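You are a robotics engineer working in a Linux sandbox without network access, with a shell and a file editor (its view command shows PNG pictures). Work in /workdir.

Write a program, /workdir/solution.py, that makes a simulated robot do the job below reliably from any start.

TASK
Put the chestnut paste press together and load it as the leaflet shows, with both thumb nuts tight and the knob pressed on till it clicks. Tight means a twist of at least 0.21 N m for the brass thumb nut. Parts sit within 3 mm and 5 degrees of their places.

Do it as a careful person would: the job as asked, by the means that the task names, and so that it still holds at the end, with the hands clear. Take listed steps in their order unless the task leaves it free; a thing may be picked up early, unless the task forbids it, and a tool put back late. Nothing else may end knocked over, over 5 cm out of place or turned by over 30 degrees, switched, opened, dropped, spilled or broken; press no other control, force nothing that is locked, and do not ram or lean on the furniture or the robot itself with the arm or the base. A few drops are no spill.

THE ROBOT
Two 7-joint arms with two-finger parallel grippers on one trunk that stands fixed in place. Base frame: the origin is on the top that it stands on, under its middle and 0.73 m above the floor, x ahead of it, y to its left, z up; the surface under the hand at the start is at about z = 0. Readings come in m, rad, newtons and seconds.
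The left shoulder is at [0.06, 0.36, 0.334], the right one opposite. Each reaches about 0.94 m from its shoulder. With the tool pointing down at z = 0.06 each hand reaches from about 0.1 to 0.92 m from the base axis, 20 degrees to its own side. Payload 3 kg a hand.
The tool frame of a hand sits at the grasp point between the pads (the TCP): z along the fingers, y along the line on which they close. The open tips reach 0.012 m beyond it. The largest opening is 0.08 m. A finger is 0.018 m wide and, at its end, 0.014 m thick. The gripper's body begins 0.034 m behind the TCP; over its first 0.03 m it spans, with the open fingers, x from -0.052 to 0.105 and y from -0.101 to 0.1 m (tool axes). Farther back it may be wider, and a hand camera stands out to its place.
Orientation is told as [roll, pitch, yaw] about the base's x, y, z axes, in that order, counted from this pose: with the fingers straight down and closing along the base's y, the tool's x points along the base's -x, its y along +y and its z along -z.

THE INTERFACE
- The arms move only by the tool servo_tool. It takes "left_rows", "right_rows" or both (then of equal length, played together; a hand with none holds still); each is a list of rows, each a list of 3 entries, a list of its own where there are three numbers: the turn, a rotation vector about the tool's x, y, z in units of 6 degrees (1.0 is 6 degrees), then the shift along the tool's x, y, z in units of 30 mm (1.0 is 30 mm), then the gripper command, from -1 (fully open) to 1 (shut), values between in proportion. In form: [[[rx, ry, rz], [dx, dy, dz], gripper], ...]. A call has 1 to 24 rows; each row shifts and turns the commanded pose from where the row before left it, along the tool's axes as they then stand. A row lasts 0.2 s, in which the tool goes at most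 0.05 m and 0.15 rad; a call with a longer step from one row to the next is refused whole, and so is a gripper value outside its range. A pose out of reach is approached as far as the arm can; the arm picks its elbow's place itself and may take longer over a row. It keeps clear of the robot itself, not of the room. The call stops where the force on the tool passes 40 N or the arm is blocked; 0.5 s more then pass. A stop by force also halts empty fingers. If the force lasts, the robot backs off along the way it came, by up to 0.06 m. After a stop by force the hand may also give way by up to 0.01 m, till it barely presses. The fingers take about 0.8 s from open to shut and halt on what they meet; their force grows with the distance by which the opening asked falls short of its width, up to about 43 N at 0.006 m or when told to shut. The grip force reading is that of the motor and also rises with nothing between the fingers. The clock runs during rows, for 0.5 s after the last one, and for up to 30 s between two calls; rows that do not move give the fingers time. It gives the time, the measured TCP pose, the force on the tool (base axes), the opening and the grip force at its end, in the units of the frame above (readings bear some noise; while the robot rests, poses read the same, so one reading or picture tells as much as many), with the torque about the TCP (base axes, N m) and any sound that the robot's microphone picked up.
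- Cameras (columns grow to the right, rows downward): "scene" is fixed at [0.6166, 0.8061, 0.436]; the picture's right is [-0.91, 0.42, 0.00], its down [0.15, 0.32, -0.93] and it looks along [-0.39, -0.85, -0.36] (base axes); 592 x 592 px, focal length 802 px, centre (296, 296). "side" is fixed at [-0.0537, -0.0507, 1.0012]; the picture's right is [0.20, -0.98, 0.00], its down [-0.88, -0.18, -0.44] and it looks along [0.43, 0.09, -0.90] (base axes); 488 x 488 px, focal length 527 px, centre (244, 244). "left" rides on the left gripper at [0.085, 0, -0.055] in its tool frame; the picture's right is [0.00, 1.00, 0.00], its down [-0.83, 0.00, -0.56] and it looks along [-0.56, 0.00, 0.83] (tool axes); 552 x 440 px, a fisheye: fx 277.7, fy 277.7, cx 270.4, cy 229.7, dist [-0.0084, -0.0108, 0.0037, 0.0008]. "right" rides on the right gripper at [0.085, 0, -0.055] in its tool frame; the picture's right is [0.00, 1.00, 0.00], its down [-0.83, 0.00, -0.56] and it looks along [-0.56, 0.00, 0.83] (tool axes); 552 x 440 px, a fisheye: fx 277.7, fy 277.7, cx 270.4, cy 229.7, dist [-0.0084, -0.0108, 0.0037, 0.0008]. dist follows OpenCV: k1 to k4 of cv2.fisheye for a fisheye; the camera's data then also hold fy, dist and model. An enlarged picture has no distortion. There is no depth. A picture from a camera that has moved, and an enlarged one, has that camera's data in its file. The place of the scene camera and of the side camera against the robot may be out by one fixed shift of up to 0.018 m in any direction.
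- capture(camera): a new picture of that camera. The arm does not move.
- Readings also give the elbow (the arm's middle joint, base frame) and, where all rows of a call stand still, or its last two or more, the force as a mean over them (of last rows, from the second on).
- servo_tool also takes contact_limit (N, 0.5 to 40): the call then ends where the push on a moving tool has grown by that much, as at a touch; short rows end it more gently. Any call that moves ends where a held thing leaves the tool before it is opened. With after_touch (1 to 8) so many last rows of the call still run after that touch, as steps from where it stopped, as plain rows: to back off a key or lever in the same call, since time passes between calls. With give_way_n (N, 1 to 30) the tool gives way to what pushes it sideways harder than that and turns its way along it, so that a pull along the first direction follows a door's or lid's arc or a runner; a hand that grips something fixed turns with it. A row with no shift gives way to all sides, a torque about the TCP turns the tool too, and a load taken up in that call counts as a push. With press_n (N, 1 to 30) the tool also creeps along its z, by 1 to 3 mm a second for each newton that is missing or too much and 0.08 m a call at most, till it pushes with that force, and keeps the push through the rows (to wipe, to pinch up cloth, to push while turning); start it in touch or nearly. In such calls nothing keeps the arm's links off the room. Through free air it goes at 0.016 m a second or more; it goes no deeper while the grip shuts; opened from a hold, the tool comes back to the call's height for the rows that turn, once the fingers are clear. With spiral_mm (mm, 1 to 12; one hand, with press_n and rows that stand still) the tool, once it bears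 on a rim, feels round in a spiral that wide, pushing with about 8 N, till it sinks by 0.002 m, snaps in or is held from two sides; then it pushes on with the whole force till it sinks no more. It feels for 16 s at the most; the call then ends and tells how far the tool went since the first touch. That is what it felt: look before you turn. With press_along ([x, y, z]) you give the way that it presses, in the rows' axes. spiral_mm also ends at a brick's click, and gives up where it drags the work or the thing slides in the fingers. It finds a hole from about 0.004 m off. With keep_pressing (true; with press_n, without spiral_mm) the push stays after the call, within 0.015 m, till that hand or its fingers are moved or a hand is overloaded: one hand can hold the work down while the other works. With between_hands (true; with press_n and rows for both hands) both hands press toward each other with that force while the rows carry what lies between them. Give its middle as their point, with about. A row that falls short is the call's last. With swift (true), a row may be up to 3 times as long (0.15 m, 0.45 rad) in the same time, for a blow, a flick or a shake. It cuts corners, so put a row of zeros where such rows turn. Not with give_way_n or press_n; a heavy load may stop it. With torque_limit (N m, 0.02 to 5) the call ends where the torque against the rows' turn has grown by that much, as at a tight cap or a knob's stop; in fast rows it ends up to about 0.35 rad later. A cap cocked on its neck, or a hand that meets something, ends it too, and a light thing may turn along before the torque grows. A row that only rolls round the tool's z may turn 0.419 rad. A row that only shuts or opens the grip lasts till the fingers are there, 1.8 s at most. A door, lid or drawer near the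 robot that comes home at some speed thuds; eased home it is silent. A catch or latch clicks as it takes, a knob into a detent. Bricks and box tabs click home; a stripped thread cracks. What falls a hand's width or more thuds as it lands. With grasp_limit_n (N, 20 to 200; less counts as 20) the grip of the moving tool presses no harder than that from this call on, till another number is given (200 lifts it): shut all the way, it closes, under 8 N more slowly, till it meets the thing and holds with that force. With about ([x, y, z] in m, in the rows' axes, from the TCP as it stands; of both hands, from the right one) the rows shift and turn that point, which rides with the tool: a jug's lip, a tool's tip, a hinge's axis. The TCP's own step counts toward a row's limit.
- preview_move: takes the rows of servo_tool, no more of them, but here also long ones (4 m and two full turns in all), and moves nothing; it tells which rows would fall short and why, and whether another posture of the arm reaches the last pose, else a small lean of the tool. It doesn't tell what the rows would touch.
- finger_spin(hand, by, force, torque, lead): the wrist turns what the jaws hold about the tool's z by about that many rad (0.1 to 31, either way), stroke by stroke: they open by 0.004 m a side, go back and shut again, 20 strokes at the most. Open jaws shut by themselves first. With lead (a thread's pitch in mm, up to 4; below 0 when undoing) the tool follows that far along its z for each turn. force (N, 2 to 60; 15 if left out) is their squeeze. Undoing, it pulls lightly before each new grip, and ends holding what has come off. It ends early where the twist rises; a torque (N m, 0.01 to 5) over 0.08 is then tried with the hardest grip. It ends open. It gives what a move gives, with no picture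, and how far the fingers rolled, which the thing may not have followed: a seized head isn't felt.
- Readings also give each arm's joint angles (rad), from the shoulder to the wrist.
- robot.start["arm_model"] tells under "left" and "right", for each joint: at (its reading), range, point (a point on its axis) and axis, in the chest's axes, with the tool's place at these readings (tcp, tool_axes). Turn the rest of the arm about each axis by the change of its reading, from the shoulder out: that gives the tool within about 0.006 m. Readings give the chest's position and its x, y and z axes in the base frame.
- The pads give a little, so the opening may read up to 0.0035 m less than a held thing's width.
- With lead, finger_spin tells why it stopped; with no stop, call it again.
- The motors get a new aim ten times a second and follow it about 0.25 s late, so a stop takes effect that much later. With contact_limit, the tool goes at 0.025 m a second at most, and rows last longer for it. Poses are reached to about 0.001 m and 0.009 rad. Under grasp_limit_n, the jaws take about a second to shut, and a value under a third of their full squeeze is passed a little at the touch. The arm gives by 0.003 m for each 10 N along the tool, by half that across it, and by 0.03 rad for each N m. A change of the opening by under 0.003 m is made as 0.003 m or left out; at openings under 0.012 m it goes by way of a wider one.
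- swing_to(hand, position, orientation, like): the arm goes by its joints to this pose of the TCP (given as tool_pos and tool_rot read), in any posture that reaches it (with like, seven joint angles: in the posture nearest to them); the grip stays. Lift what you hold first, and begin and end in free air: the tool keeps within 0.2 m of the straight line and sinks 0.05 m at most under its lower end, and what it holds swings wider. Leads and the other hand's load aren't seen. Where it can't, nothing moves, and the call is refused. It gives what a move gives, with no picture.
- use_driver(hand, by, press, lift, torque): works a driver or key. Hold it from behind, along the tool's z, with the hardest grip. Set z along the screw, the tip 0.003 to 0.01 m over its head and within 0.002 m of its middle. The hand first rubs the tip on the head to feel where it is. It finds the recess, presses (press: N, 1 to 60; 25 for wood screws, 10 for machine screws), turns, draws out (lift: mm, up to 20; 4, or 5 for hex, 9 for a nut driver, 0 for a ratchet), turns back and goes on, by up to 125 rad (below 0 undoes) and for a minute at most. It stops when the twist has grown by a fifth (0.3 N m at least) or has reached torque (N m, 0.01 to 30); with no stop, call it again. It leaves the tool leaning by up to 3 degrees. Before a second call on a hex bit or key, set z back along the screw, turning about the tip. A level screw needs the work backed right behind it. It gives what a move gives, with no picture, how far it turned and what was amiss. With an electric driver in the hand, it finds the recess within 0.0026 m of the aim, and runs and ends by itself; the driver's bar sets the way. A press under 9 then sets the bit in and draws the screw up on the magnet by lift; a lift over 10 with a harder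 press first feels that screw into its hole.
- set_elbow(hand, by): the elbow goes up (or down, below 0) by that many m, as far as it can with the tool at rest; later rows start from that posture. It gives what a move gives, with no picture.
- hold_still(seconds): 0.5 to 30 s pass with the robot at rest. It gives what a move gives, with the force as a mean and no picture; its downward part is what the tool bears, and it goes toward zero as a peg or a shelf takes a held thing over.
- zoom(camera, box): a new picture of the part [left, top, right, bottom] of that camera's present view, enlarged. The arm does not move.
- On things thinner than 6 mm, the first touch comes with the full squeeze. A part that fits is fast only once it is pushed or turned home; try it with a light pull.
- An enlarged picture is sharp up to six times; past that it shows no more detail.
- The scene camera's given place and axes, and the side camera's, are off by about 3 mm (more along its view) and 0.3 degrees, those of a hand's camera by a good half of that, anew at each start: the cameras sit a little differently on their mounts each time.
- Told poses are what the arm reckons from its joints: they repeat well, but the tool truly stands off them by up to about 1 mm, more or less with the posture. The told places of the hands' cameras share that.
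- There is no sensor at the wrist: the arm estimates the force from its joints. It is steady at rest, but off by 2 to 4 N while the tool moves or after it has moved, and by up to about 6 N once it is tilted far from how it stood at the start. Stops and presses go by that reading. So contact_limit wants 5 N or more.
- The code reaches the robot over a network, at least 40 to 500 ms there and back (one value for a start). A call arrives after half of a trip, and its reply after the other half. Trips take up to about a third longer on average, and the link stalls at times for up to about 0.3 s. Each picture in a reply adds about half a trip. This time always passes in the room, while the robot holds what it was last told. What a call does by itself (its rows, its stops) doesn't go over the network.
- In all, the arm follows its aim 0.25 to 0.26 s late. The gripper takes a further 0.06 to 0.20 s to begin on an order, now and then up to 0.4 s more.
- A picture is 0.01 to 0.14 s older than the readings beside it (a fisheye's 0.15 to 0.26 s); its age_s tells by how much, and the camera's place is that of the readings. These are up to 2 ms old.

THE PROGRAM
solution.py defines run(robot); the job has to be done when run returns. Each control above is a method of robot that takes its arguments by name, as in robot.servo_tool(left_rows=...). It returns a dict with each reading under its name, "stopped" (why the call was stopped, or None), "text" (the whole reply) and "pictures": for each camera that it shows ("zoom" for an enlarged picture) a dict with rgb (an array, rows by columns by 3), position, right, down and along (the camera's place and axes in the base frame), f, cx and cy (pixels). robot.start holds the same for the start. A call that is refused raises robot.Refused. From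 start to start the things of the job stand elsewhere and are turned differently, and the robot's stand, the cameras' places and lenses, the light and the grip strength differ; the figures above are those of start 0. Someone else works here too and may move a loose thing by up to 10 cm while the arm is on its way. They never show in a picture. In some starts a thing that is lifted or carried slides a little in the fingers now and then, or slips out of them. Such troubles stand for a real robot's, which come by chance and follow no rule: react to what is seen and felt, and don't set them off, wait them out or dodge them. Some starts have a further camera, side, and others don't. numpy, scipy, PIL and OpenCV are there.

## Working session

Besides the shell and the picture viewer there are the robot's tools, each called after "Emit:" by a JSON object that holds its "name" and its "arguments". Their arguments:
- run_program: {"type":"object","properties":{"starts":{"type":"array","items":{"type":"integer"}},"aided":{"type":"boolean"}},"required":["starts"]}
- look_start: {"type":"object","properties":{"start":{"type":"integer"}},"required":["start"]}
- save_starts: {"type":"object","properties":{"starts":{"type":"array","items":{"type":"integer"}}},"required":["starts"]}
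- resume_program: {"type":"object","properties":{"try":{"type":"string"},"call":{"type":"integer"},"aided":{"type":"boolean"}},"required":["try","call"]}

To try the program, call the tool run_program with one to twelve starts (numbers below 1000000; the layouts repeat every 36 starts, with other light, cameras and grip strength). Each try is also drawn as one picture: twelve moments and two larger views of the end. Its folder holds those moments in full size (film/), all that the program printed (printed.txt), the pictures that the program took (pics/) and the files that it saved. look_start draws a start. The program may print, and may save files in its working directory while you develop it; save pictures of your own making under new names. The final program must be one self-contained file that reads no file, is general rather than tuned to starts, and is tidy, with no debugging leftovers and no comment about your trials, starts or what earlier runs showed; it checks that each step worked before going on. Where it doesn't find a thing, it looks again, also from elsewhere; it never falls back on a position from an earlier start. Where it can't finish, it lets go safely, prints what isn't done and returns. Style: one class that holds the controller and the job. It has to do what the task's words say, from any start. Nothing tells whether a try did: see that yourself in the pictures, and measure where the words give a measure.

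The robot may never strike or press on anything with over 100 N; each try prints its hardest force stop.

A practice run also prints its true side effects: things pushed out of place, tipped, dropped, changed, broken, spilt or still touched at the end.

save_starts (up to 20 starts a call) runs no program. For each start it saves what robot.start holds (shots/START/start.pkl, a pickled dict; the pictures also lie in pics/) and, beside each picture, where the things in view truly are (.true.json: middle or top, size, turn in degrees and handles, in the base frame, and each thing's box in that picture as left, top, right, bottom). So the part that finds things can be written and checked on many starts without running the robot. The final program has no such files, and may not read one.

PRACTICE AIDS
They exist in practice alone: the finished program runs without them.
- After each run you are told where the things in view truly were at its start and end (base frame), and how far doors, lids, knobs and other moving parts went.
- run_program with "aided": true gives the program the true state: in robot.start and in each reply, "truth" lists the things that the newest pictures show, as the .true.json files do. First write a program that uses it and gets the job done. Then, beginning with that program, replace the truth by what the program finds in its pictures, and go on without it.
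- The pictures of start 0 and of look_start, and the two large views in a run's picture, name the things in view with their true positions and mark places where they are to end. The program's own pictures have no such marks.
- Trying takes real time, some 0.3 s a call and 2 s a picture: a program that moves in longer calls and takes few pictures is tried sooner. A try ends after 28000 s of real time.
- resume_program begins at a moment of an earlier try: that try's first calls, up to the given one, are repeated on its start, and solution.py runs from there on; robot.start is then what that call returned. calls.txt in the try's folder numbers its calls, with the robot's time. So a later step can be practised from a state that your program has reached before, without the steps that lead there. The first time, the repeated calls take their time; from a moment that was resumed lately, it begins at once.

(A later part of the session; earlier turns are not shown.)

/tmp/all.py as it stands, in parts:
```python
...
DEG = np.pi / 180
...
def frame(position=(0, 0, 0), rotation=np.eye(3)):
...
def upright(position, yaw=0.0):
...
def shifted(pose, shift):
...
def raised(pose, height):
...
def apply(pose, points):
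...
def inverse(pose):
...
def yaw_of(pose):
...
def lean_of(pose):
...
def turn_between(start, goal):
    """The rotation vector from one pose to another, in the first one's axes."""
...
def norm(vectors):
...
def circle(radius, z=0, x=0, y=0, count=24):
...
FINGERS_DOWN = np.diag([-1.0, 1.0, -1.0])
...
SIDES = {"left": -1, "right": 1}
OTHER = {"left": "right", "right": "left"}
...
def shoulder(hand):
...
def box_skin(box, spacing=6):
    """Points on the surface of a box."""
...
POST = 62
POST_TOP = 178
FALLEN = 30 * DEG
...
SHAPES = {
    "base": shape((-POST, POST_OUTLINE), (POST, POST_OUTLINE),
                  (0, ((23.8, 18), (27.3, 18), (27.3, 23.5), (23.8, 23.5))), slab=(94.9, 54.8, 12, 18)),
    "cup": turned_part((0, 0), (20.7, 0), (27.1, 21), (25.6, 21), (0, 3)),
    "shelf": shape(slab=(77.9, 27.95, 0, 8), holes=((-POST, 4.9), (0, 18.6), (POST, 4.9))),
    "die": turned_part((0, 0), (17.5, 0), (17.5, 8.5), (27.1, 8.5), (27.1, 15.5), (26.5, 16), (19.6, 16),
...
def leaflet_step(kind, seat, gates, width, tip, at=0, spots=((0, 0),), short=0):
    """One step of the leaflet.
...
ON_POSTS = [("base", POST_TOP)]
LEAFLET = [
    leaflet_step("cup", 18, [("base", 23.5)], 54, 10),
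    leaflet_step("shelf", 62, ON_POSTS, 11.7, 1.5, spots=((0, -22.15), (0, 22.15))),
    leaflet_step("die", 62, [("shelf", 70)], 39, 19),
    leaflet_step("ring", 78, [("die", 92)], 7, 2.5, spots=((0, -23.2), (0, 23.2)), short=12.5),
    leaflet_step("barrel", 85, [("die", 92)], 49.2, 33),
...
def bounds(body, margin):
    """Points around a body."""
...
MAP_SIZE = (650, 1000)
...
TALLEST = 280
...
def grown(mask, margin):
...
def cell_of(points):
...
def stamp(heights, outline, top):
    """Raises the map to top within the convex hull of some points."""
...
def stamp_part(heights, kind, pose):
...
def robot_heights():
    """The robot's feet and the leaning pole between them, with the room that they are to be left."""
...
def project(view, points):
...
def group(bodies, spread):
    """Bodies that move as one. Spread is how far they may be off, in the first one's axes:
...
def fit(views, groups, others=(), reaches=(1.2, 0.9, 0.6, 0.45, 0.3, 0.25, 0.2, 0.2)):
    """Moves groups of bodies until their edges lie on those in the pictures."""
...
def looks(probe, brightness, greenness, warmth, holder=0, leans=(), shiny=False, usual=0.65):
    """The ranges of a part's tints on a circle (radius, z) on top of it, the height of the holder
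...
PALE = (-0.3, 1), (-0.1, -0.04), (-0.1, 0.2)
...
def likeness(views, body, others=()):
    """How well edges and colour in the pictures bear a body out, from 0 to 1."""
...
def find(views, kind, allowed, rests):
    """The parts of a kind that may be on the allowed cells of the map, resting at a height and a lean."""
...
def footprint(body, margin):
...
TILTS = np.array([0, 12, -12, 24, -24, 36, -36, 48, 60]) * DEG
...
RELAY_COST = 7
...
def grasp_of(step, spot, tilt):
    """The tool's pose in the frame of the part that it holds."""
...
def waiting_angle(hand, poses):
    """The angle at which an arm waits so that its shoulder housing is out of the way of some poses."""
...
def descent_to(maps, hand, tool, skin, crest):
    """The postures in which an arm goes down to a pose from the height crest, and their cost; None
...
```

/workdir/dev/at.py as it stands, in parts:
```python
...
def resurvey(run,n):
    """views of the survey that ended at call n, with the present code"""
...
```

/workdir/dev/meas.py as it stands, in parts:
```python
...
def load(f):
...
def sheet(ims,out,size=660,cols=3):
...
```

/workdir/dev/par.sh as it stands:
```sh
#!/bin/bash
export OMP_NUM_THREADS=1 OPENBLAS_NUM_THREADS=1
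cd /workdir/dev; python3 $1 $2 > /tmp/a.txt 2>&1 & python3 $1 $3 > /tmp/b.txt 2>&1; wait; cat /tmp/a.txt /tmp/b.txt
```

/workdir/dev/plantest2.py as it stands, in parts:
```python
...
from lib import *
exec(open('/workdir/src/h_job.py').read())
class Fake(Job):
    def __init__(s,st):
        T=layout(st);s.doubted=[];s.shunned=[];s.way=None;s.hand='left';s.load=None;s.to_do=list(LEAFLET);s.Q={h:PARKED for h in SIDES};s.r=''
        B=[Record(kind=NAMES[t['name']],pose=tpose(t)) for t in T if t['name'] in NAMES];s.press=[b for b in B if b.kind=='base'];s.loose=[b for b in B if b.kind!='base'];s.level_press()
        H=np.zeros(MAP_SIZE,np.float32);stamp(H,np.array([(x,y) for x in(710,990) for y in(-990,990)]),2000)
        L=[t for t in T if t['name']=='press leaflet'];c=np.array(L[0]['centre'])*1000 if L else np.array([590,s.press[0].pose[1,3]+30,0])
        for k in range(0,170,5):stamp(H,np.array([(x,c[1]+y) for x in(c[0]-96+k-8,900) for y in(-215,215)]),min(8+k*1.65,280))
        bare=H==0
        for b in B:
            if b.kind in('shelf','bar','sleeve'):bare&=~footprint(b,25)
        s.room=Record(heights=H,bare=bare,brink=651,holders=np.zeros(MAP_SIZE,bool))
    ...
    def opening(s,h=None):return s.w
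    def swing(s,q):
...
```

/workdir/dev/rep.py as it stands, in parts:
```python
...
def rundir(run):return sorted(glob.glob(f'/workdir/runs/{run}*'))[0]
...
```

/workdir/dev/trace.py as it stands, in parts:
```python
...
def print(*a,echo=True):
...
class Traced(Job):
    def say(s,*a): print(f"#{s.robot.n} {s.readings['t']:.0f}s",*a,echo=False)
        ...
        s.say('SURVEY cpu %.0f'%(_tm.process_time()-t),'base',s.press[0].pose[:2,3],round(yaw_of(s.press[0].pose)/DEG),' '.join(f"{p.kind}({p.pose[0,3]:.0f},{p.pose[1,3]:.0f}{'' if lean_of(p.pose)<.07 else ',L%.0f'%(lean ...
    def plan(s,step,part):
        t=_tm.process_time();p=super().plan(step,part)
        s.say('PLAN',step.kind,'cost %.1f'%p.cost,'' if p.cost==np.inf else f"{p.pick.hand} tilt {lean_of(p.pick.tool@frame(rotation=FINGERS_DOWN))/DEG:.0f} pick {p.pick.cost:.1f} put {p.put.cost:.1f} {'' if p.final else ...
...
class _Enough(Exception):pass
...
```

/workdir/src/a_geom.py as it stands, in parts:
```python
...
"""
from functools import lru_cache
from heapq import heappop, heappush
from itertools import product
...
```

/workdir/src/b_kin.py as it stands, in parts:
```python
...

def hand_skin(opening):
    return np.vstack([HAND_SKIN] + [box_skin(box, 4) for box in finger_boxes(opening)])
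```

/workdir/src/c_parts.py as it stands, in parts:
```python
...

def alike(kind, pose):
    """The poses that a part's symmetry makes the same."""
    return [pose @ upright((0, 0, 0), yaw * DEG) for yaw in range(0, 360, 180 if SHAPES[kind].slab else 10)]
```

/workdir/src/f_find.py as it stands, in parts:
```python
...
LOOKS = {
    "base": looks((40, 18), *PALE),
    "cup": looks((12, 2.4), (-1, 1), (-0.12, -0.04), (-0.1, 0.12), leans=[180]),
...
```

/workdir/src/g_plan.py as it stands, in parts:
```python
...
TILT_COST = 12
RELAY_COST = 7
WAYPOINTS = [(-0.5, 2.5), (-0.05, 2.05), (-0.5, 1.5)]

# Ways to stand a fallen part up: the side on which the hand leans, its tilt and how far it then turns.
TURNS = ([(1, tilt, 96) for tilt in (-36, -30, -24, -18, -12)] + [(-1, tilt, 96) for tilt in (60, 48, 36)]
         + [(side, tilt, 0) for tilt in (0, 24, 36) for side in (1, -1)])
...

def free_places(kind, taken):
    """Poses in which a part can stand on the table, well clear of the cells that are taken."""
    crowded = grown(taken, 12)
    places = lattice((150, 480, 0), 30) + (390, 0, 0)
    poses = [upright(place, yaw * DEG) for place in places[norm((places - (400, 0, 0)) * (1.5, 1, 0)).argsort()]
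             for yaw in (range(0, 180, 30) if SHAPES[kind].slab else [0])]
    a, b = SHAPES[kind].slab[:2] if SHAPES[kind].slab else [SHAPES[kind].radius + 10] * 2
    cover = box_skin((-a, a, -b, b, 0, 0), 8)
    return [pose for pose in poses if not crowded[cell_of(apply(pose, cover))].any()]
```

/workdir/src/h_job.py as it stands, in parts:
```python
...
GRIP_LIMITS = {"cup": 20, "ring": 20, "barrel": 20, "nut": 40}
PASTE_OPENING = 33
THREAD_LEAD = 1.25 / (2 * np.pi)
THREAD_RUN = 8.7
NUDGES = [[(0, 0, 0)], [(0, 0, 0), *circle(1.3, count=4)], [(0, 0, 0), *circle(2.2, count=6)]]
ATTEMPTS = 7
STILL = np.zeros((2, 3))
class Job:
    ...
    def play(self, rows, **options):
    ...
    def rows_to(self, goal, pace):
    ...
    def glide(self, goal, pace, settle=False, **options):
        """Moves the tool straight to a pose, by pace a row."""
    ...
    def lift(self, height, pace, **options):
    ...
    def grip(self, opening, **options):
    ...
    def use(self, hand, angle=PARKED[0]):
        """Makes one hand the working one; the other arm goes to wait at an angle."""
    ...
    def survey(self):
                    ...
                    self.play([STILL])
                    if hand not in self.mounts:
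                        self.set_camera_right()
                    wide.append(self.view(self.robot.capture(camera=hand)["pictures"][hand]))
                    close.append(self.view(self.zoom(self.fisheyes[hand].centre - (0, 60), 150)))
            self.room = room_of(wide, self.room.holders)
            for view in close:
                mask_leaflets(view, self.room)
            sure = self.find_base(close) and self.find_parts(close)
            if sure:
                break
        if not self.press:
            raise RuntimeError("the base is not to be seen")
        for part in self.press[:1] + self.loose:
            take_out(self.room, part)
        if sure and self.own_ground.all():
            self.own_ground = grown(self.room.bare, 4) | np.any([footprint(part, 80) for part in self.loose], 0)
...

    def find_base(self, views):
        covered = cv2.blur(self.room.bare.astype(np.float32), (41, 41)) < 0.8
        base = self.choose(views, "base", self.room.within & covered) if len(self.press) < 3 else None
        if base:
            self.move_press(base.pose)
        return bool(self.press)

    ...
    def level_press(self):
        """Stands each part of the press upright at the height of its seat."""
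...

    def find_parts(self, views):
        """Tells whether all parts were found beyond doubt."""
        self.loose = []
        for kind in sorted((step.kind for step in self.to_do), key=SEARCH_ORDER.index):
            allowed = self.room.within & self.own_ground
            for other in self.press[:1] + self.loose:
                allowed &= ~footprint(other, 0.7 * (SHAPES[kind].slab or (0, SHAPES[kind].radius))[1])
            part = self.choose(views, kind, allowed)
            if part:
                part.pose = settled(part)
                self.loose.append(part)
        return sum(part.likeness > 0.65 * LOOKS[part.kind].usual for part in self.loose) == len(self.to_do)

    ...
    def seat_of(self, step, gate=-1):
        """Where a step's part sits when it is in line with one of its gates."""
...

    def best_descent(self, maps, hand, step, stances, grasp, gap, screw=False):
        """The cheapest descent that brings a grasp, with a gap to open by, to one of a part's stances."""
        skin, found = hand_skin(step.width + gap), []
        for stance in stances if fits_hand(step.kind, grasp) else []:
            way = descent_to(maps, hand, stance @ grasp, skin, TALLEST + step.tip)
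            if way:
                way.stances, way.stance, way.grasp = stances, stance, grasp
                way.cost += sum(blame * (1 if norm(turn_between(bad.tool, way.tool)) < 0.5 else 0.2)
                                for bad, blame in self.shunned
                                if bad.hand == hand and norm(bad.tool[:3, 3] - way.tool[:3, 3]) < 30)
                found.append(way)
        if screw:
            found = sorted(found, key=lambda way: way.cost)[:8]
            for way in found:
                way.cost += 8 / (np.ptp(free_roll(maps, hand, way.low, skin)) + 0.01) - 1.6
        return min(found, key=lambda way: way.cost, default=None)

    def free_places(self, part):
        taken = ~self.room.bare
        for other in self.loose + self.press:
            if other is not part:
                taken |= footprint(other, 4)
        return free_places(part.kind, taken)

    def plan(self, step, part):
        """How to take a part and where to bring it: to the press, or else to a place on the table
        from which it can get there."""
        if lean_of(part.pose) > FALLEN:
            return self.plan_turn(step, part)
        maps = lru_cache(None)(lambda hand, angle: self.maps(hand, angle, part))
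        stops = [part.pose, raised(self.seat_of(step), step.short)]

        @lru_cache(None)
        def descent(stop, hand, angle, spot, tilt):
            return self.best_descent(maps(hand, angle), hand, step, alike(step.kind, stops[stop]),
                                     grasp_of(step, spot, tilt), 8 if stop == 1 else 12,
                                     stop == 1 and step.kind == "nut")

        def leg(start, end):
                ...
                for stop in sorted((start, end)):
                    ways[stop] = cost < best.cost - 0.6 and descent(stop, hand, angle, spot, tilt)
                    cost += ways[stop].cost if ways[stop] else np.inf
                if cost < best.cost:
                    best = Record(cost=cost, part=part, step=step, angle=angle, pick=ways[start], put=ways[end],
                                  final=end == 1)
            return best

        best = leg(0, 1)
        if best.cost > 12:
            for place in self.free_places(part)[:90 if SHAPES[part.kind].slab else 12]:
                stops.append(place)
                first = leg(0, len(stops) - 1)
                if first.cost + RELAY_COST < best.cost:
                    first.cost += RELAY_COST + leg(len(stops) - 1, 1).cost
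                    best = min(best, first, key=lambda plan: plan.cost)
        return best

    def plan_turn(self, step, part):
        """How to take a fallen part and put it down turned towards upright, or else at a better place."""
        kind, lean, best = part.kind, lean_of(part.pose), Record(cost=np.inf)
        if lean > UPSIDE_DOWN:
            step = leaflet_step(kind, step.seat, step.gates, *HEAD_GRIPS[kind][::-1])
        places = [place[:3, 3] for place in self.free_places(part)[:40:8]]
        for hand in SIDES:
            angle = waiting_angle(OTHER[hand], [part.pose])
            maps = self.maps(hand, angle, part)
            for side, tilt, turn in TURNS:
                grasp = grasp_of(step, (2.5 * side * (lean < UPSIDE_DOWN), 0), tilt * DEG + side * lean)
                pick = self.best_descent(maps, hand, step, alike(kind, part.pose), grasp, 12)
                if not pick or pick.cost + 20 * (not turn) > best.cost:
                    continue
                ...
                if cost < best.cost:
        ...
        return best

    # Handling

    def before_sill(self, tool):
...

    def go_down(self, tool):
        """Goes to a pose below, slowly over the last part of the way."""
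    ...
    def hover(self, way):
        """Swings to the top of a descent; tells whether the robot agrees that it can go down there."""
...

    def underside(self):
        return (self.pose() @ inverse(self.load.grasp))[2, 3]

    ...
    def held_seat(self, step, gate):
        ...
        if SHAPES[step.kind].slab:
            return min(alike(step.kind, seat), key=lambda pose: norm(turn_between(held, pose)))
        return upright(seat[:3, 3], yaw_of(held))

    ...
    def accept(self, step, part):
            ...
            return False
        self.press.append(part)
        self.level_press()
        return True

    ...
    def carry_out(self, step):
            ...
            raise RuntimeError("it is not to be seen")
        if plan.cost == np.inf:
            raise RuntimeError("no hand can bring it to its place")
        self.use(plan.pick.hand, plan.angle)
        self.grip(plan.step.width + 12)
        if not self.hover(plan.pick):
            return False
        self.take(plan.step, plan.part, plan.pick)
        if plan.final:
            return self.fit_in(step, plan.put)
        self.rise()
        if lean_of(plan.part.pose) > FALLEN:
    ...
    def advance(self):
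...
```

View /workdir/pics/a.png

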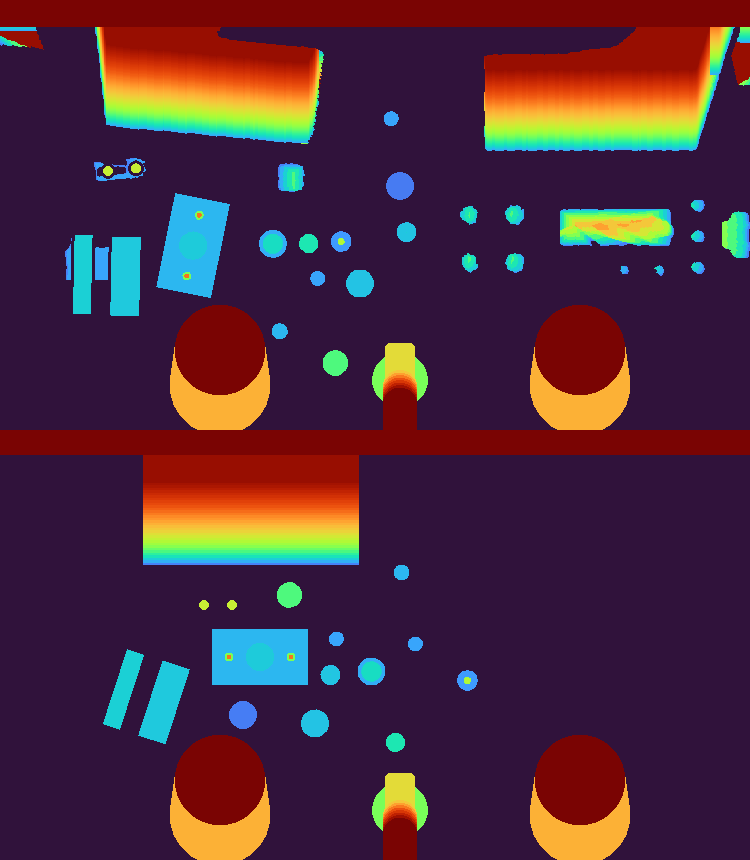

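```bash
cd /workdir && dev/e <<'EOF'
sub('A','''from functools import lru_cache
''','''from copy import copy
from functools import lru_cache
''')
sub('F','looks((40, 18), *PALE)','looks((46, 18), *PALE)')
sub('C','''def alike(kind, pose):''','''def levelled(press):
    """The parts of a press, each stood upright at the height of its seat."""
    base = press[0].pose
    poses = [upright(base[:3, 3] * (1, 1, 0), yaw_of(base)) @ inverse(base) @ part.pose for part in press]
    return [Record(kind=part.kind, pose=upright((*pose[:2, 3], seat), yaw_of(pose)))
            for part, pose, seat in zip(press, poses, [0] + [step.seat for step in LEAFLET])]


def moved_press(press, base):
    """The parts of a press once its base has come to a pose."""
    change = nearest_alike("base", base, press[0].pose) @ inverse(press[0].pose)
    return [Record(kind=part.kind, pose=change @ part.pose) for part in press]


def nearest_alike(kind, pose, other):
    return min(alike(kind, pose), key=lambda pose: norm(turn_between(other, pose)))


def alike(kind, pose):''')
import re
h=open('/workdir/src/h_job.py').read()
a=h.index('    def find_base(');b=h.index('    def find_parts(')
sub('H',h[a:b],'''    def find_press(self, views):
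        """Finds the base, with whatever is fitted to it; tells whether its place is known."""
        covered, best = cv2.blur(self.room.bare.astype(np.float32), (41, 41)) < 0.8, 0.3
        for base in self.press[:1] + find(views, "base", self.room.within & covered, [(0, 0)]):
            press = moved_press(self.press or [base], base.pose)
            fit(views, [group(press, (3, 3, 2, 0, 0, 3))], reaches=(2, 1.5, 1, 1))
            score = likeness(views, press[0], press)
            if score > best:
                self.press, best = levelled(press), score
        return bool(self.press)

''')
sub('H','self.find_base(close)','self.find_press(close)')
sub('H','''        self.press.append(part)
        self.level_press()
''','''        self.press = levelled(self.press + [part])
''')
sub('H','''min(alike(step.kind, seat), key=lambda pose: norm(turn_between(held, pose)))''','nearest_alike(step.kind, seat, held)')
sub('/workdir/dev/plantest2.py','s.level_press()','s.press=levelled(s.press)')
sub('G','''def free_places(kind, taken):''','''def dragged(base, at, way):
    """The poses that the base goes through as one of its posts is pulled along a straight way."""
    poses, count = [base], int(norm(way) / 10)
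    for _ in range(count):
        shift = way @ poses[-1][:3, :3] / count
        poses.append(poses[-1] @ upright(shift + (at, 0, 0), np.sign(at) * shift[1] / DRAG_LEVER) @ frame((-at, 0, 0)))
    return poses


def crampedness(base):
    """How far the posts stand from where a hand works with ease."""
    posts = apply(base, [(-POST, 0, 0), (POST, 0, 0)])
    spans = np.array([norm((posts - shoulder(hand))[:, :2]) for hand in SIDES])
    return abs(spans - np.clip(spans, *EASY_REACH)).min(0).sum()


def free_places(kind, taken):''')
sub('G','''RELAY_COST = 7
''','''RELAY_COST = 7
EASY_REACH = (300, 690)
DRAG_LEVER = 200
DRAG_GRIP = leaflet_step("sleeve", 70, ON_POSTS, 18, 16)
''')
sub('H','''    def free_places(self, part):
        taken = ~self.room.bare
''','''    def free_places(self, part, reserved=False):
        taken = ~self.room.bare | reserved
''')
sub('H','''    def plan(self, step, part):
        """How to take a part and where to bring it: to the press, or else to a place on the table
        from which it can get there."""
        if lean_of(part.pose) > FALLEN:
            return self.plan_turn(step, part)
''','''    def plan(self, step, part, reserved=False):
        """How to take a part and where to bring it: to the press, or else to a place on the table
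        from which it can get there. Given reserved cells, it is only to be taken off them."""
        if lean_of(part.pose) > FALLEN:
            return self.plan_turn(step, part, reserved)
''')
sub('H','''        best = leg(0, 1)
        if best.cost > 12:
            for place in self.free_places(part)[:90 if SHAPES[part.kind].slab else 12]:
                stops.append(place)
                first = leg(0, len(stops) - 1)
                if first.cost + RELAY_COST < best.cost:
                    first.cost += RELAY_COST + leg(len(stops) - 1, 1).cost
''','''        aside = np.any(reserved)
        best = Record(cost=np.inf) if aside else leg(0, 1)
        if best.cost > 12:
            for place in self.free_places(part, reserved)[:90 if SHAPES[part.kind].slab else 12]:
                stops.append(place)
                first = leg(0, len(stops) - 1)
                if first.cost + RELAY_COST < best.cost:
                    first.cost += RELAY_COST + (0 if aside else leg(len(stops) - 1, 1).cost)
''')
sub('H','def plan_turn(self, step, part):','def plan_turn(self, step, part, reserved):')
sub('H','self.free_places(part)[:40:8]','self.free_places(part, reserved)[:40:8]')
sub('H','''    # Handling
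''','''    def imagined(self, base, gone):
        """The job as it would stand with the base in another pose and some loose parts gone."""
        job = copy(self)
        job.press = moved_press(self.press, base)
        job.loose = [part for part in self.loose if all(part is not other for other in gone)]
        return job

    def clearings(self, part):
        """Ways to make room for a part, the least trouble first: its neighbours are put aside, or the
        press is dragged by a post once the parts on its track are put aside."""
        base, options = self.press[0].pose, []
        near = sorted(self.loose, key=lambda other: norm(other.pose[:2, 3] - part.pose[:2, 3]))[1:4]
        for gone in [[other] for other in near] + [near] * (len(near) > 1):
            options.append(Record(poses=[base], gone=gone, reserved=footprint(part, 130), cost=2 * len(gone)))
        fixed = ~self.room.bare & ~np.any([footprint(other, 20) for other in self.loose + self.press], 0)
        fixed |= (self.room.heights > 8) | (robot_heights() > 0) & ~footprint(self.press[0], 14)
        for at, way in product((-POST, POST), np.vstack([circle(length, count=16) for length in (60, 100, 140, 190)])):
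            poses, track = dragged(base, at, way), np.zeros(MAP_SIZE, np.float32)
            for pose in poses:
                stamp(track, bounds(Record(kind="base", pose=pose), 6), 1)
            if not (fixed & (track > 0)).any():
                gone = [other for other in self.loose if track[cell_of(bounds(other, 8))].any()]
                options.append(Record(poses=poses, gone=gone, reserved=grown(track > 0, 50), at=at, way=way,
                                      cost=3 + norm(way) / 50 + 2 * len(gone) + crampedness(poses[-1]) / 10))
        return sorted(options, key=lambda option: option.cost)

    def plan_drag(self, option):
        """The descent by which a hand grips a post low down and has room all along its track; None if
        there is none."""
        post, found = upright(apply(option.poses[0], (option.at, 0, DRAG_GRIP.seat))), []
        for hand in SIDES:
            angle = waiting_angle(OTHER[hand], [post, shifted(post, option.way)])
            maps = {share: self.imagined(option.poses[round(share * (len(option.poses) - 1))], option.gone)
                    .maps(hand, angle) for share in (0, 0.33, 0.67, 1)}
            for stance, tilt in product(alike("sleeve", post), (-60, 72, 84)):
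                tool, ways = stance @ grasp_of(DRAG_GRIP, (0, 0), tilt * DEG), []
                for share in maps:
                    ways.append(all(ways) and descent_to(maps[share], hand, shifted(tool, share * option.way),
                                                         hand_skin(DRAG_OPENING), TALLEST))
                if all(ways):
                    found.append(Record(cost=max(way.cost for way in ways) + self.blame(ways[0]), part=None,
                                        angle=angle, pick=ways[0], way=option.way, end=option.poses[-1]))
        return min(found, key=lambda plan: plan.cost, default=None)

    def plan_room(self, step, part):
        """The next thing to do to make room for a part that no hand can bring to its place as yet."""
        steps = {step.kind: step for step in LEAFLET}
        for option in self.clearings(part):
            plans = [self.plan_drag(option)] if len(option.poses) > 1 else []
            if all(plans) and self.imagined(option.poses[-1], option.gone).plan(step, part).cost < np.inf:
                asides = sorted((self.plan(steps[other.kind], other, option.reserved) for other in option.gone),
                                key=lambda plan: plan.cost)
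                if all(plan.cost < np.inf for plan in asides):
                    return (asides + plans)[0]
        raise RuntimeError("no hand can bring it to its place")

    # Handling
''')
sub('H','''                way.cost += sum(blame * (1 if norm(turn_between(bad.tool, way.tool)) < 0.5 else 0.2)
                                for bad, blame in self.shunned
                                if bad.hand == hand and norm(bad.tool[:3, 3] - way.tool[:3, 3]) < 30)''','''                way.cost += self.blame(way)''')
sub('H','''    def best_descent(''','''    def blame(self, way):
        """What a descent costs more because ones like it have led to trouble."""
        return sum(weight * (1 if norm(turn_between(bad.tool, way.tool)) < 0.5 else 0.2) for bad, weight in self.shunned
                   if bad.hand == way.hand and norm(bad.tool[:3, 3] - way.tool[:3, 3]) < 30)

    def best_descent(''')
sub('H','''        if plan.cost == np.inf:
            raise RuntimeError("no hand can bring it to its place")
        self.use(plan.pick.hand, plan.angle)
        self.grip(plan.step.width + 12)
        if not self.hover(plan.pick):
            return False
''','''        if plan.cost == np.inf:
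            plan = self.plan_room(step, parts[0])
        self.use(plan.pick.hand, plan.angle)
        self.grip(plan.step.width + 12 if plan.part else DRAG_OPENING)
        if not self.hover(plan.pick):
            return False
        if not plan.part:
            self.drag(plan)
            return False
''')
sub('H','''    def underside(self):''','''    def drag(self, plan):
        """Draws the press over the table by one of its posts."""
        tool, self.lost = plan.pick.tool, True
        depth = POST_TOP + 30 - tool[2, 3]
        self.go_down(raised(tool, depth))
        if self.glide(tool, 5, contact_limit=10):
            raise RuntimeError("the hand met something on its way down")
        self.grip(0, grasp_limit_n=200)
        if self.opening() < 3:
            raise RuntimeError("the fingers did not close on the post")
        self.play(self.rows_to(shifted(self.pose(), plan.way), 4) + [STILL])
        self.press = moved_press(self.press, plan.end)
        self.grip(DRAG_OPENING)
        self.lift(depth, 5)

    def underside(self):''')
sub('H','''PASTE_OPENING = 33
''','''PASTE_OPENING = 33
DRAG_OPENING = 48
''')
sub('H','ATTEMPTS = 7','ATTEMPTS = 9')
sub('B','''def hand_skin(opening):''','''@lru_cache(64)
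def hand_skin(opening):''')
sub('T','''    def plan(s,step,part):
        t=_tm.process_time();p=super().plan(step,part)''','''    def plan_room(s,step,part):
        t=_tm.process_time();p=super().plan_room(step,part)
        s.say('PLAN ROOM',p.part.kind if p.part else f"drag {p.pick.hand} {p.pick.tool[:3,3]} {p.pick.tool[:3,2]} by {p.way} to {p.end[:2,3]} {yaw_of(p.end)/DEG:.0f}",'cpu %.0f'%(_tm.process_time()-t));return p
    def plan(s,step,part,reserved=False):
        t=_tm.process_time();p=super().plan(step,part,reserved)''')
EOF
cat > dev/plantest3.py <<'EOF'
# offline on real surveyed rooms
from at import *
def first(st):
    if os.path.exists(f'/workdir/dev/room{st}.pkl'):s=Fake(1);s.__dict__.update(pickle.load(open(f'/workdir/dev/room{st}.pkl','rb')));return s
    return Fake(st)
def rehearse(s,until=None,limit=13):
    for step in list(s.to_do):
        if step.kind==until:return
        for k in range(8):
            parts=[part for part in s.loose if part.kind==step.kind]
            p=min((s.plan(step,part) for part in parts),key=lambda p:p.cost);part=parts[0]
            if p.cost==np.inf:
                t0=time.time()
                try:p=s.plan_room(step,parts[0]);print(f'ROOM({step.kind},{time.time()-t0:.0f}s)',end=' ')
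                except RuntimeError:print(step.kind,'NONE',part.pose[:2,3].round(),end=', ');s.loose=[q for q in s.loose if q is not part];break
            h=p.pick.hand;s.r='';s.w=step.width+12;s.load=None;s.use(h,p.angle);s.swing(p.pick.high)
            if not p.part:
                print(f"drag {h[0]}{lean_of(p.pick.tool@frame(rotation=FINGERS_DOWN))/DEG:.0f} {p.cost:.0f} {p.way[:2].round()} -> {p.end[:2,3].round()} {yaw_of(p.end)/DEG:.0f} [{s.r}]",end=', ');s.press=moved_press(s.press,p.end);continue
            part=p.part;s.loose=[q for q in s.loose if q is not part]
            s.load=Record(part=part,grasp=p.put.grasp);s.swing(p.put.high);s.load=None
            if p.cost>limit or 'X' in s.r or part.kind!=step.kind:print(f"{part.kind} {h[0]}{lean_of(p.pick.tool@frame(rotation=FINGERS_DOWN))/DEG:.0f} {p.pick.cost:.0f}+{p.put.cost:.0f}{'' if p.final else 'R'} [{s.r}]",end=', ')
            if p.final:break
            part.pose=p.put.stance;s.loose.append(part)
        part.pose=s.seat_of(step);s.press.append(part);s.to_do.pop(0)
def picture(s):
    H=np.maximum(s.room.heights,robot_heights())
    for p in s.loose+s.press:stamp_part(H,p.kind,p.pose)
    return cv2.applyColorMap((np.sqrt(np.clip(H,0,300)/300)*255).astype(np.uint8),cv2.COLORMAP_TURBO)[100:530,150:900][::-1,::-1,::-1].copy()
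if __name__=='__main__':
  for st in map(int,sys.argv[1:]):
    s=first(st%100);t0=time.time();print(st,end=': ')
    if st>=100:
        rng=np.random.default_rng(st);P=[p for p in s.loose if p.kind not in('shelf','bar','sleeve')];X=[p.pose[:2,3].copy() for p in P]
        for p,i in zip(P,rng.permutation(len(P))):p.pose=p.pose.copy();p.pose[:2,3]=X[i]
    rehearse(s,limit=13 if st<100 else 35);print('%.0fs'%(time.time()-t0),flush=True)
EOF
dev/par.sh plantest3.py "11" "13"
```

```text
Traceback (most recent call last):
  File "/workdir/dev/plantest3.py", line 31, in <module>
    s=first(st%100);t0=time.time();print(st,end=': ')
  File "/workdir/dev/plantest3.py", line 4, in first
    if os.path.exists(f'/workdir/dev/room{st}.pkl'):s=Fake(1);s.__dict__.update(pickle.load(open(f'/workdir/dev/room{st}.pkl','rb')));return s
                                                      ~~~~^^^
  File "/workdir/dev/plantest2.py", line 8, in __init__
    B=[Record(kind=NAMES[t['name']],pose=tpose(t)) for t in T if t['name'] in NAMES];s.press=[b for b in B if b.kind=='base'];s.loose=[b for b in B if b.kind!='base'];s.level_press()
                                                                                                                                                                       ^^^^^^^^^^^^^
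AttributeError: 'Fake' object has no attribute 'level_press'
Traceback (most recent call last):
  File "/workdir/dev/plantest3.py", line 31, in <module>
    s=first(st%100);t0=time.time();print(st,end=': ')
  File "/workdir/dev/plantest3.py", line 5, in first
    return Fake(st)
  File "/workdir/dev/plantest2.py", line 8, in __init__
    B=[Record(kind=NAMES[t['name']],pose=tpose(t)) for t in T if t['name'] in NAMES];s.press=[b for b in B if b.kind=='base'];s.loose=[b for b in B if b.kind!='base'];s.level_press()
                                                                                                                                                                       ^^^^^^^^^^^^^
AttributeError: 'Fake' object has no attribute 'level_press'Traceback (most recent call last):
  File "/tmp/edit.py", line 47, in <module>
    sub('/workdir/dev/plantest2.py','s.level_press()','s.press=levelled(s.press)')
    ~~~^^^^^^^^^^^^^^^^^^^^^^^^^^^^^^^^^^^^^^^^^^^^^^^^^^^^^^^^^^^^^^^^^^^^^^^^^^^
  File "/workdir/dev/ed.py", line 3, in sub
    f='/workdir/'+f;s=open(f).read();assert s.count(a)==1,(f,a[:80],s.count(a));open(f,'w').write(s.replace(a,b))
                      ~~~~^^^
FileNotFoundError: [Errno 2] No such file or directory: '/workdir//workdir/dev/plantest2.py'
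```

```bash
cd /workdir && cat dev/e; cp /tmp/edit.py /tmp/edit_old.py; tail -n +47 /tmp/edit_old.py | sed "s#'/workdir/dev/plantest2.py'#'dev/plantest2.py'#" | dev/e; dev/par.sh plantest3.py "11" "13"
```

```text
#!/bin/bash
cd /workdir/dev; (echo "from ed import sub"; cat) > /tmp/edit.py; PYTHONPATH=/workdir/dev python3 /tmp/edit.py && /workdir/dev/build.sh
11: ROOM(cup,31s) shelf l24 3+1R [12], ROOM(cup,31s) drag l72 2 [98. 20.] -> [362. 419.] 155 [2], shelf l0 1+12 [12], die r0 1+1R [121], barrel l12 7+4 [22], bush r36 4+2 [122], nut r0 1+1R [121], 137s
13: shelf l36 4+1R [211], ring NONE [190. 314.], 47s
```

```bash
cd /workdir && dev/py <<'EOF'
from plantest3 import *
s=first(13);rehearse(s,'ring');step=s.to_do[0];part=next(p for p in s.loose if p.kind=='ring');print()
for o in s.clearings(part)[:40]:
    d=s.plan_drag(o) if len(o.poses)>1 else None
    print(round(o.cost,1),[g.kind for g in o.gone],o.poses[-1][:2,3].round(),round(yaw_of(o.poses[-1])/DEG),getattr(o,'at',''),d and (d.pick.hand,round(d.cost)),round(s.imagined(o.poses[-1],o.gone).plan(step,part).cost,1))
EOF
```

```text
shelf l36 4+1R [211], 
2 ['knob'] [306. 280.] -90  None inf
2 ['sleeve'] [306. 280.] -90  None inf
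2 ['sleeve'] [306. 280.] -90  None inf
6 ['knob', 'sleeve', 'sleeve'] [306. 280.] -90  None inf
8.2 ['nut', 'knob'] [298. 221.] -86 -62 ('left', 5) 28.7
8.2 ['nut', 'knob'] [298. 221.] -93 62 ('left', 1) 28.7
8.2 ['nut', 'knob'] [314. 221.] -87 62 ('left', 1) 23.7
8.3 ['nut', 'knob'] [282. 229.] -99 62 ('left', 1) inf
8.5 ['nut', 'knob'] [314. 221.] -94 -62 ('left', 4) 23.7
8.9 ['ring', 'knob'] [272. 249.] -75 -62 None inf
9.0 ['ring', 'knob'] [250. 231.] -64 -62 ('left', 5) inf
9.0 ['nut', 'knob'] [294. 182.] -83 -62 ('left', 4) 11.0
9.0 ['nut', 'knob'] [318. 182.] -97 -62 ('left', 5) 11.0
9.0 ['ring', 'knob'] [245. 220.] -111 62 ('left', 1) inf
9.0 ['nut', 'knob'] [265. 195.] -103 62 ('left', 1) 16.0
9.0 ['nut', 'knob'] [291. 182.] -94 62 ('left', 1) 9.3
9.0 ['nut', 'knob'] [321. 182.] -86 62 ('left', 1) 9.3
9.3 ['nut', 'knob'] [330. 229.] -81 62 ('left', 1) 28.7
9.4 ['ring', 'knob'] [270. 245.] -103 62 ('left', 1) inf
9.8 ['ring', 'knob'] [228. 215.] -52 -62 None inf
9.8 ['nut', 'knob'] [290. 144.] -79 -62 ('left', 10) 9.3
9.8 ['ring', 'knob'] [204. 242.] -125 62 ('left', 2) inf
9.8 ['ring', 'knob'] [218. 196.] -117 62 ('left', 2) inf
9.8 ['nut', 'knob'] [246. 161.] -107 62 ('left', 1) 9.3
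9.8 ['nut', 'knob'] [285. 142.] -96 62 ('left', 1) 9.3
9.8 ['nut', 'knob'] [327. 142.] -84 62 ('left', 1) 9.3
10.0 ['ring', 'knob'] [235. 254.] -116 62 ('left', 2) inf
10.2 ['ring', 'nut', 'knob'] [284. 231.] -79 -62 ('left', 3) inf
10.7 ['ring', 'knob'] [265. 271.] -73 -62 ('left', 5) inf
10.8 ['ring', 'knob'] [197. 198.] -38 -62 None 21.3
10.8 ['nut', 'knob'] [287.  96.] -73 -62 ('left', 4) 9.4
10.8 ['ring', 'knob'] [163. 226.] -134 62 ('left', 3) inf
10.8 ['ring', 'knob'] [182. 164.] -123 62 ('left', 3) 22.3
10.8 ['nut', 'knob'] [222. 118.] -111 62 ('left', 1) 9.4
11.0 ['ring', 'nut', 'knob'] [271. 200.] -71 -62 ('left', 3) inf
11.0 ['barrel', 'nut', 'knob'] [347. 195.] -77 62 ('left', 1) 9.3
11.2 ['ring', 'knob'] [265. 266.] -106 62 ('left', 2) inf
11.5 ['ring'] [265. 289.] -107 62 ('left', 2) inf
11.6 ['ring'] [237. 292.] -118 62 ('left', 2) inf
11.8 ['ring', 'nut', 'knob'] [258. 171.] -62 -62 ('left', 6) inf
```

```bash
cd /workdir && dev/py <<'EOF'
from plantest3 import *
s=first(13);rehearse(s,'ring');step=s.to_do[0];part=next(p for p in s.loose if p.kind=='ring');print()
o=s.clearings(part)[4]
for g in o.gone:
    st=next(x for x in LEAFLET if x.kind==g.kind)
    print(g.kind,s.plan(st,g,o.reserved).cost,s.plan(st,g).cost,len(s.free_places(g,o.reserved)))
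try:print(s.plan_room(step,part).cost)
except RuntimeError as e:print(e)
EOF
```

```text
shelf l36 4+1R [211], 
nut 8.715785384807807 2.6113626327480746 173Traceback (most recent call last):
  File "/tmp/snipRUDk.py", line 7, in <module>
    print(g.kind,s.plan(st,g,o.reserved).cost,s.plan(st,g).cost,len(s.free_places(g,o.reserved)))
                 ~~~~~~^^^^^^^^^^^^^^^^^
  File "<string>", line 359, in plan
  File "<string>", line 322, in seat_of
StopIteration
```

```bash
cd /workdir && dev/e <<'EOF'
sub('H','''guide = next(part.pose for part in self.press if part.kind == kind)''','''guide = next((part for part in self.press if part.kind == kind), self.press[0]).pose''')
sub('H','''                if all(plan.cost < np.inf for plan in asides):
                    return (asides + plans)[0]''','''                if (asides + plans)[0].cost < np.inf:
                    return (asides + plans)[0]''')
sub('H','except (RuntimeError, self.robot.Refused) as trouble:','except Exception as trouble:')
sub('T','class _Enough(Exception)','class _Enough(BaseException)')
sub('T','''    def hover(s,way):''','''    def advance(s):
        try:return super().advance()
        except Exception as e:
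            if not isinstance(e,(RuntimeError,s.robot.Refused)):
                import traceback;print('BUG',traceback.format_exc(),echo=False);print('BUG')
            raise
    def hover(s,way):''')
EOF
timeout 570 dev/par.sh plantest3.py "13 113 213 103 203 106 110" "111 118 109 116 117 108"
```

```text
13: shelf l36 4+1R [211], ROOM(ring,23s) nut r0 1+1R [111], ROOM(ring,20s) knob r0 2+1R [111], ROOM(ring,15s) drag l60 5 [-12. -59.] -> [298. 221.] -86 [21], ring r24 10+1R [121], 105s
113: ROOM(nut,21s) drag l84 11 [ 20. -98.] -> [318. 182.] -97 [21], 58s
213: ROOM(die,37s) bush r0 1+1R [111], ROOM(die,29s) nut r0 1+1R [111], ROOM(die,27s) drag l60 5 [ 20. -98.] -> [318. 182.] -97 [11], 152s
103: 26s
203: 32s
106: 49s
110: nut NONE [ 78. -47.], 94s
111: ROOM(cup,31s) shelf l24 3+1R [12], ROOM(cup,29s) drag l72 2 [98. 20.] -> [362. 419.] 155 [2], 125s
118: nut r0 4+2 [1X2], 47s
109: 27s
116: 34s
117: 22s
108: 49s
```

```bash
cd /workdir && dev/e <<'EOF'
h=open('/workdir/src/h_job.py').read()
a=h.index('        steps = {step.kind: step for step in LEAFLET}');b=h.index('    # Handling')
sub('H',h[a:b],'''        steps, best, least = {step.kind: step for step in LEAFLET}, None, np.inf
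        for option in self.clearings(part):
            if option.cost + 2 > least:
                break
            plans = [self.plan_drag(option)] if len(option.poses) > 1 else []
            later = self.imagined(option.poses[-1], option.gone).plan(step, part)
            cost = option.cost + sum(plan.cost for plan in [later, *plans]) / 5
            if cost < least:
                asides = [self.plan(steps[other.kind], other, option.reserved) for other in option.gone]
                first = min(asides or plans, key=lambda plan: plan.cost)
                if first.cost < np.inf:
                    best, least = first, cost
        if not best:
            raise RuntimeError("no hand can bring it to its place")
        return best

''')
sub('H','''        return min(found, key=lambda plan: plan.cost, default=None)

    def plan_room''','''        return min(found, key=lambda plan: plan.cost, default=Record(cost=np.inf))

    def plan_room''')
sub('H','''        """The descent by which a hand grips a post low down and has room all along its track; None if
        there is none."""''','''        """How to grip a post low down, so that the hand has room all along its track."""''')
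EOF
dev/py <<'EOF'
from plantest3 import *
s=first(10)
part=min(s.loose,key=lambda p:p.pose[0,3]);print(part.kind,part.pose[:3,3])
for kind in('bush','nut','ring','die','knob','cup','paste','piston','barrel'):
  step=next(x for x in LEAFLET if x.kind==kind);part.kind=kind;print(kind,end=': ')
  for h in SIDES:
    M=s.maps(h,-1.5,part)
    for t in TILTS:
      for spot in step.spots:
        w=s.best_descent(M,h,step,alike(kind,part.pose),grasp_of(step,spot,t),12)
        if w:print(h[0],round(t/DEG),round(w.cost),end=', ')
  print()
import collections
print(sorted((round(float(norm(p.pose[:2,3]))),st,p.kind,p.pose[:2,3].round().tolist()) for st in range(20) for p in Fake(st).loose)[:12])
EOF
```

```text
bush [ 78.26 -47.     0.  ]
bush: l -36 4, l 48 3, r -36 11, r 48 11, r 60 13, 
nut: 
ring: l 36 10, l 48 3, r 36 18, r 48 11, 
die: l 36 4, l -36 4, l 48 3, r 36 12, r -36 12, 
knob: l 48 3, r 48 11, 
cup: l 48 10, r 48 18, 
paste: l 36 2, l -36 4, l 48 2, l 60 10, r 36 8, r -36 11, r 48 11, 
piston: l 12 7, l -12 7, l 24 6, l -24 5, l 36 2, l -36 2, l 48 2, l 60 2, r -12 9, r -36 9, r 48 12, r 60 6, 
barrel: l 24 6, l 36 2, l -36 2, l 48 3, l 60 5, r 24 17, r 36 5, r -36 7, r 48 7, 
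[(91, 17, 'paste', [90.0, -16.0]), (93, 10, 'bush', [80.0, -47.0]), (104, 16, 'cup', [79.0, 68.0]), (109, 19, 'cup', [103.0, 37.0]), (111, 14, 'cup', [68.0, -88.0]), (112, 9, 'ring', [69.0, -88.0]), (124, 12, 'ring', [124.0, 6.0]), (134, 11, 'barrel', [35.0, 129.0]), (135, 6, 'ring', [85.0, 105.0]), (135, 13, 'paste', [135.0, 9.0]), (137, 1, 'die', [59.0, -124.0]), (137, 18, 'cup', [44.0, 130.0])]
```

```bash
cd /workdir && ls shots/10 shots/10/pics shots/17/pics; sed -n 1,60p dev/lib.py | cut -c1-220
```

```text
shots/10:
pics
start.pkl

shots/10/pics:
000_left.json
000_left.png
000_left.true.json
000_right.json
000_right.png
000_right.true.json
000_scene.json
000_scene.png
000_scene.true.json
000_side.json
000_side.png
000_side.true.json

shots/17/pics:
000_left.json
000_left.png
000_left.true.json
000_right.json
000_right.png
000_right.true.json
000_scene.json
000_scene.png
000_scene.true.json
000_side.json
000_side.png
000_side.true.json
import pickle,sys,time,os,json,glob
_src=''.join(open('/workdir/src/'+f).read()+'\n' for f in sorted(os.listdir('/workdir/src')) if f.endswith('.py') and f<'h')
exec(compile(_src,'/tmp/all.py','exec'));open('/tmp/all.py','w').write(_src)
from PIL import Image
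np.set_printoptions(suppress=True,precision=2,linewidth=170)
NAMES={'press base':'base','catch cup':'cup','barrel shelf':'shelf','perforated die':'die','red seal ring':'ring','clear barrel':'barrel','chestnut paste roll':'paste','piston':'piston','long sleeve':'sleeve','top bar':'
def tpose(t):
    k=NAMES[t['name']];c=np.array(t['centre'])*1000
    return upright((c[0],c[1],(c[2]-SHAPES[k].height/2+t['foot_top_z'][0]*1000)/2),t['yaw']*DEG)
_a=34.2*DEG;_M=np.array([[0,1,0],[-np.cos(_a),0,-np.sin(_a)],[-np.sin(_a),0,np.cos(_a)]]).T
TOLD={'left':frame((85.8,-.75,-55.3),_M),'right':frame((84.65,-.75,-55.3),_M)}
def mkview(p,h,r,mount=None):
    v=view_of(p,told_eye(p)@inverse(TOLD[h]),TOLD[h] if mount is None else mount[h]);v.hand=h;v.raw=p['rgb']
    if mount is not None:mask_hand(v,r[h+'_opening']*1000)
    return v
def mounts(V): return {h:shifted(TOLD[h],-mount_error(mkview(p,h,r))) for k,h,p,r in V if k=='open'}
def survey(st):
    V=pickle.load(open(f'/workdir/runs/008_start{st}/views.pkl','rb'));T=[]
    for k,h,p,r in V:
        for t in r['truth']:
            if not any(u['name']==t['name'] and norm(np.subtract(u['centre'],t['centre']))<.01 for u in T):T.append(t)
    return V,T
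def draw(view,bodies,others=(),k=2,colour=(255,0,255)):
    im=cv2.resize(view.raw,None,fx=k,fy=k,interpolation=cv2.INTER_CUBIC)
    for b in bodies:
        e=edges_shown(view,b,[*bodies,*others])
        if len(e):
            for q in project(view,e[:,:3]):cv2.circle(im,tuple(np.round(((q+.5)*k-.5)*16).astype(int).tolist()),int(10*k),colour,-1,cv2.LINE_AA,4)
    return im
def sheet(ims,size=550,cols=3,out='/workdir/pics/a.png',tags=None):
    W=np.zeros(((len(ims)+cols-1)//cols*size,cols*size,3),np.uint8)
    for i,m in enumerate(ims):
        k=size/max(m.shape[:2]);m=cv2.resize(m,None,fx=k,fy=k,interpolation=cv2.INTER_AREA)[:size,:size].copy()
        if tags:cv2.putText(m,str(tags[i]),(4,14),0,.5,(255,255,0),1)
        W[i//cols*size:i//cols*size+m.shape[0],i%cols*size:i%cols*size+m.shape[1]]=m
    Image.fromarray(W).save(out)
def closeups(runs=('012','013','016','022')):
    M=mounts(survey(0)[0])
    for run in runs:
        for tag,h,p,s,tr in pickle.load(open(f'/workdir/runs/{run}_start0/shots.pkl','rb')):
            yield tag,mkview(p,h,s,M),[Record(kind=t['kind'],pose=t['pose'].copy()) for t in tr]
def layout(st):
    T=[]
    for f in glob.glob(f'/workdir/shots/{st}/pics/*.true.json'):
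        d=json.load(open(f));d=d if isinstance(d,list) else d.get('things',d)
        for t in d:
            if not any(u['name']==t['name'] and norm(np.subtract(u['centre'],t['centre']))<.01 for u in T):T.append(t)
    return T
```

```bash
cd /workdir && dev/py <<'EOF'
from plantest3 import *
import glob
ims=[]
for run in('033_start10','033_start9'):
  n=int(sorted(glob.glob(rundir(run)+'/state*.z'))[0].split('state')[-1][:-2])
  s,wide,close=resurvey(run,n)
  for v in (wide[0],wide[3]):
    c=project(v,np.array([[30,0,50.]]))[0].astype(int);im=cv2.resize(v.raw,None,fx=4,fy=4,interpolation=cv2.INTER_CUBIC)
    for q in project(v,np.vstack([circle(55,0,count=40),circle(55,55,count=40),box_skin((65,65,-25,25,70,105),5)])):cv2.circle(im,tuple(((q+.5)*4).astype(int).tolist()),1,(255,0,255),-1)
    x,y=c*4;ims.append(im[max(y-300,0):y+250,max(x-275,0):x+275])
sheet(ims,550,2)
EOF
```

```text
(no output)
```

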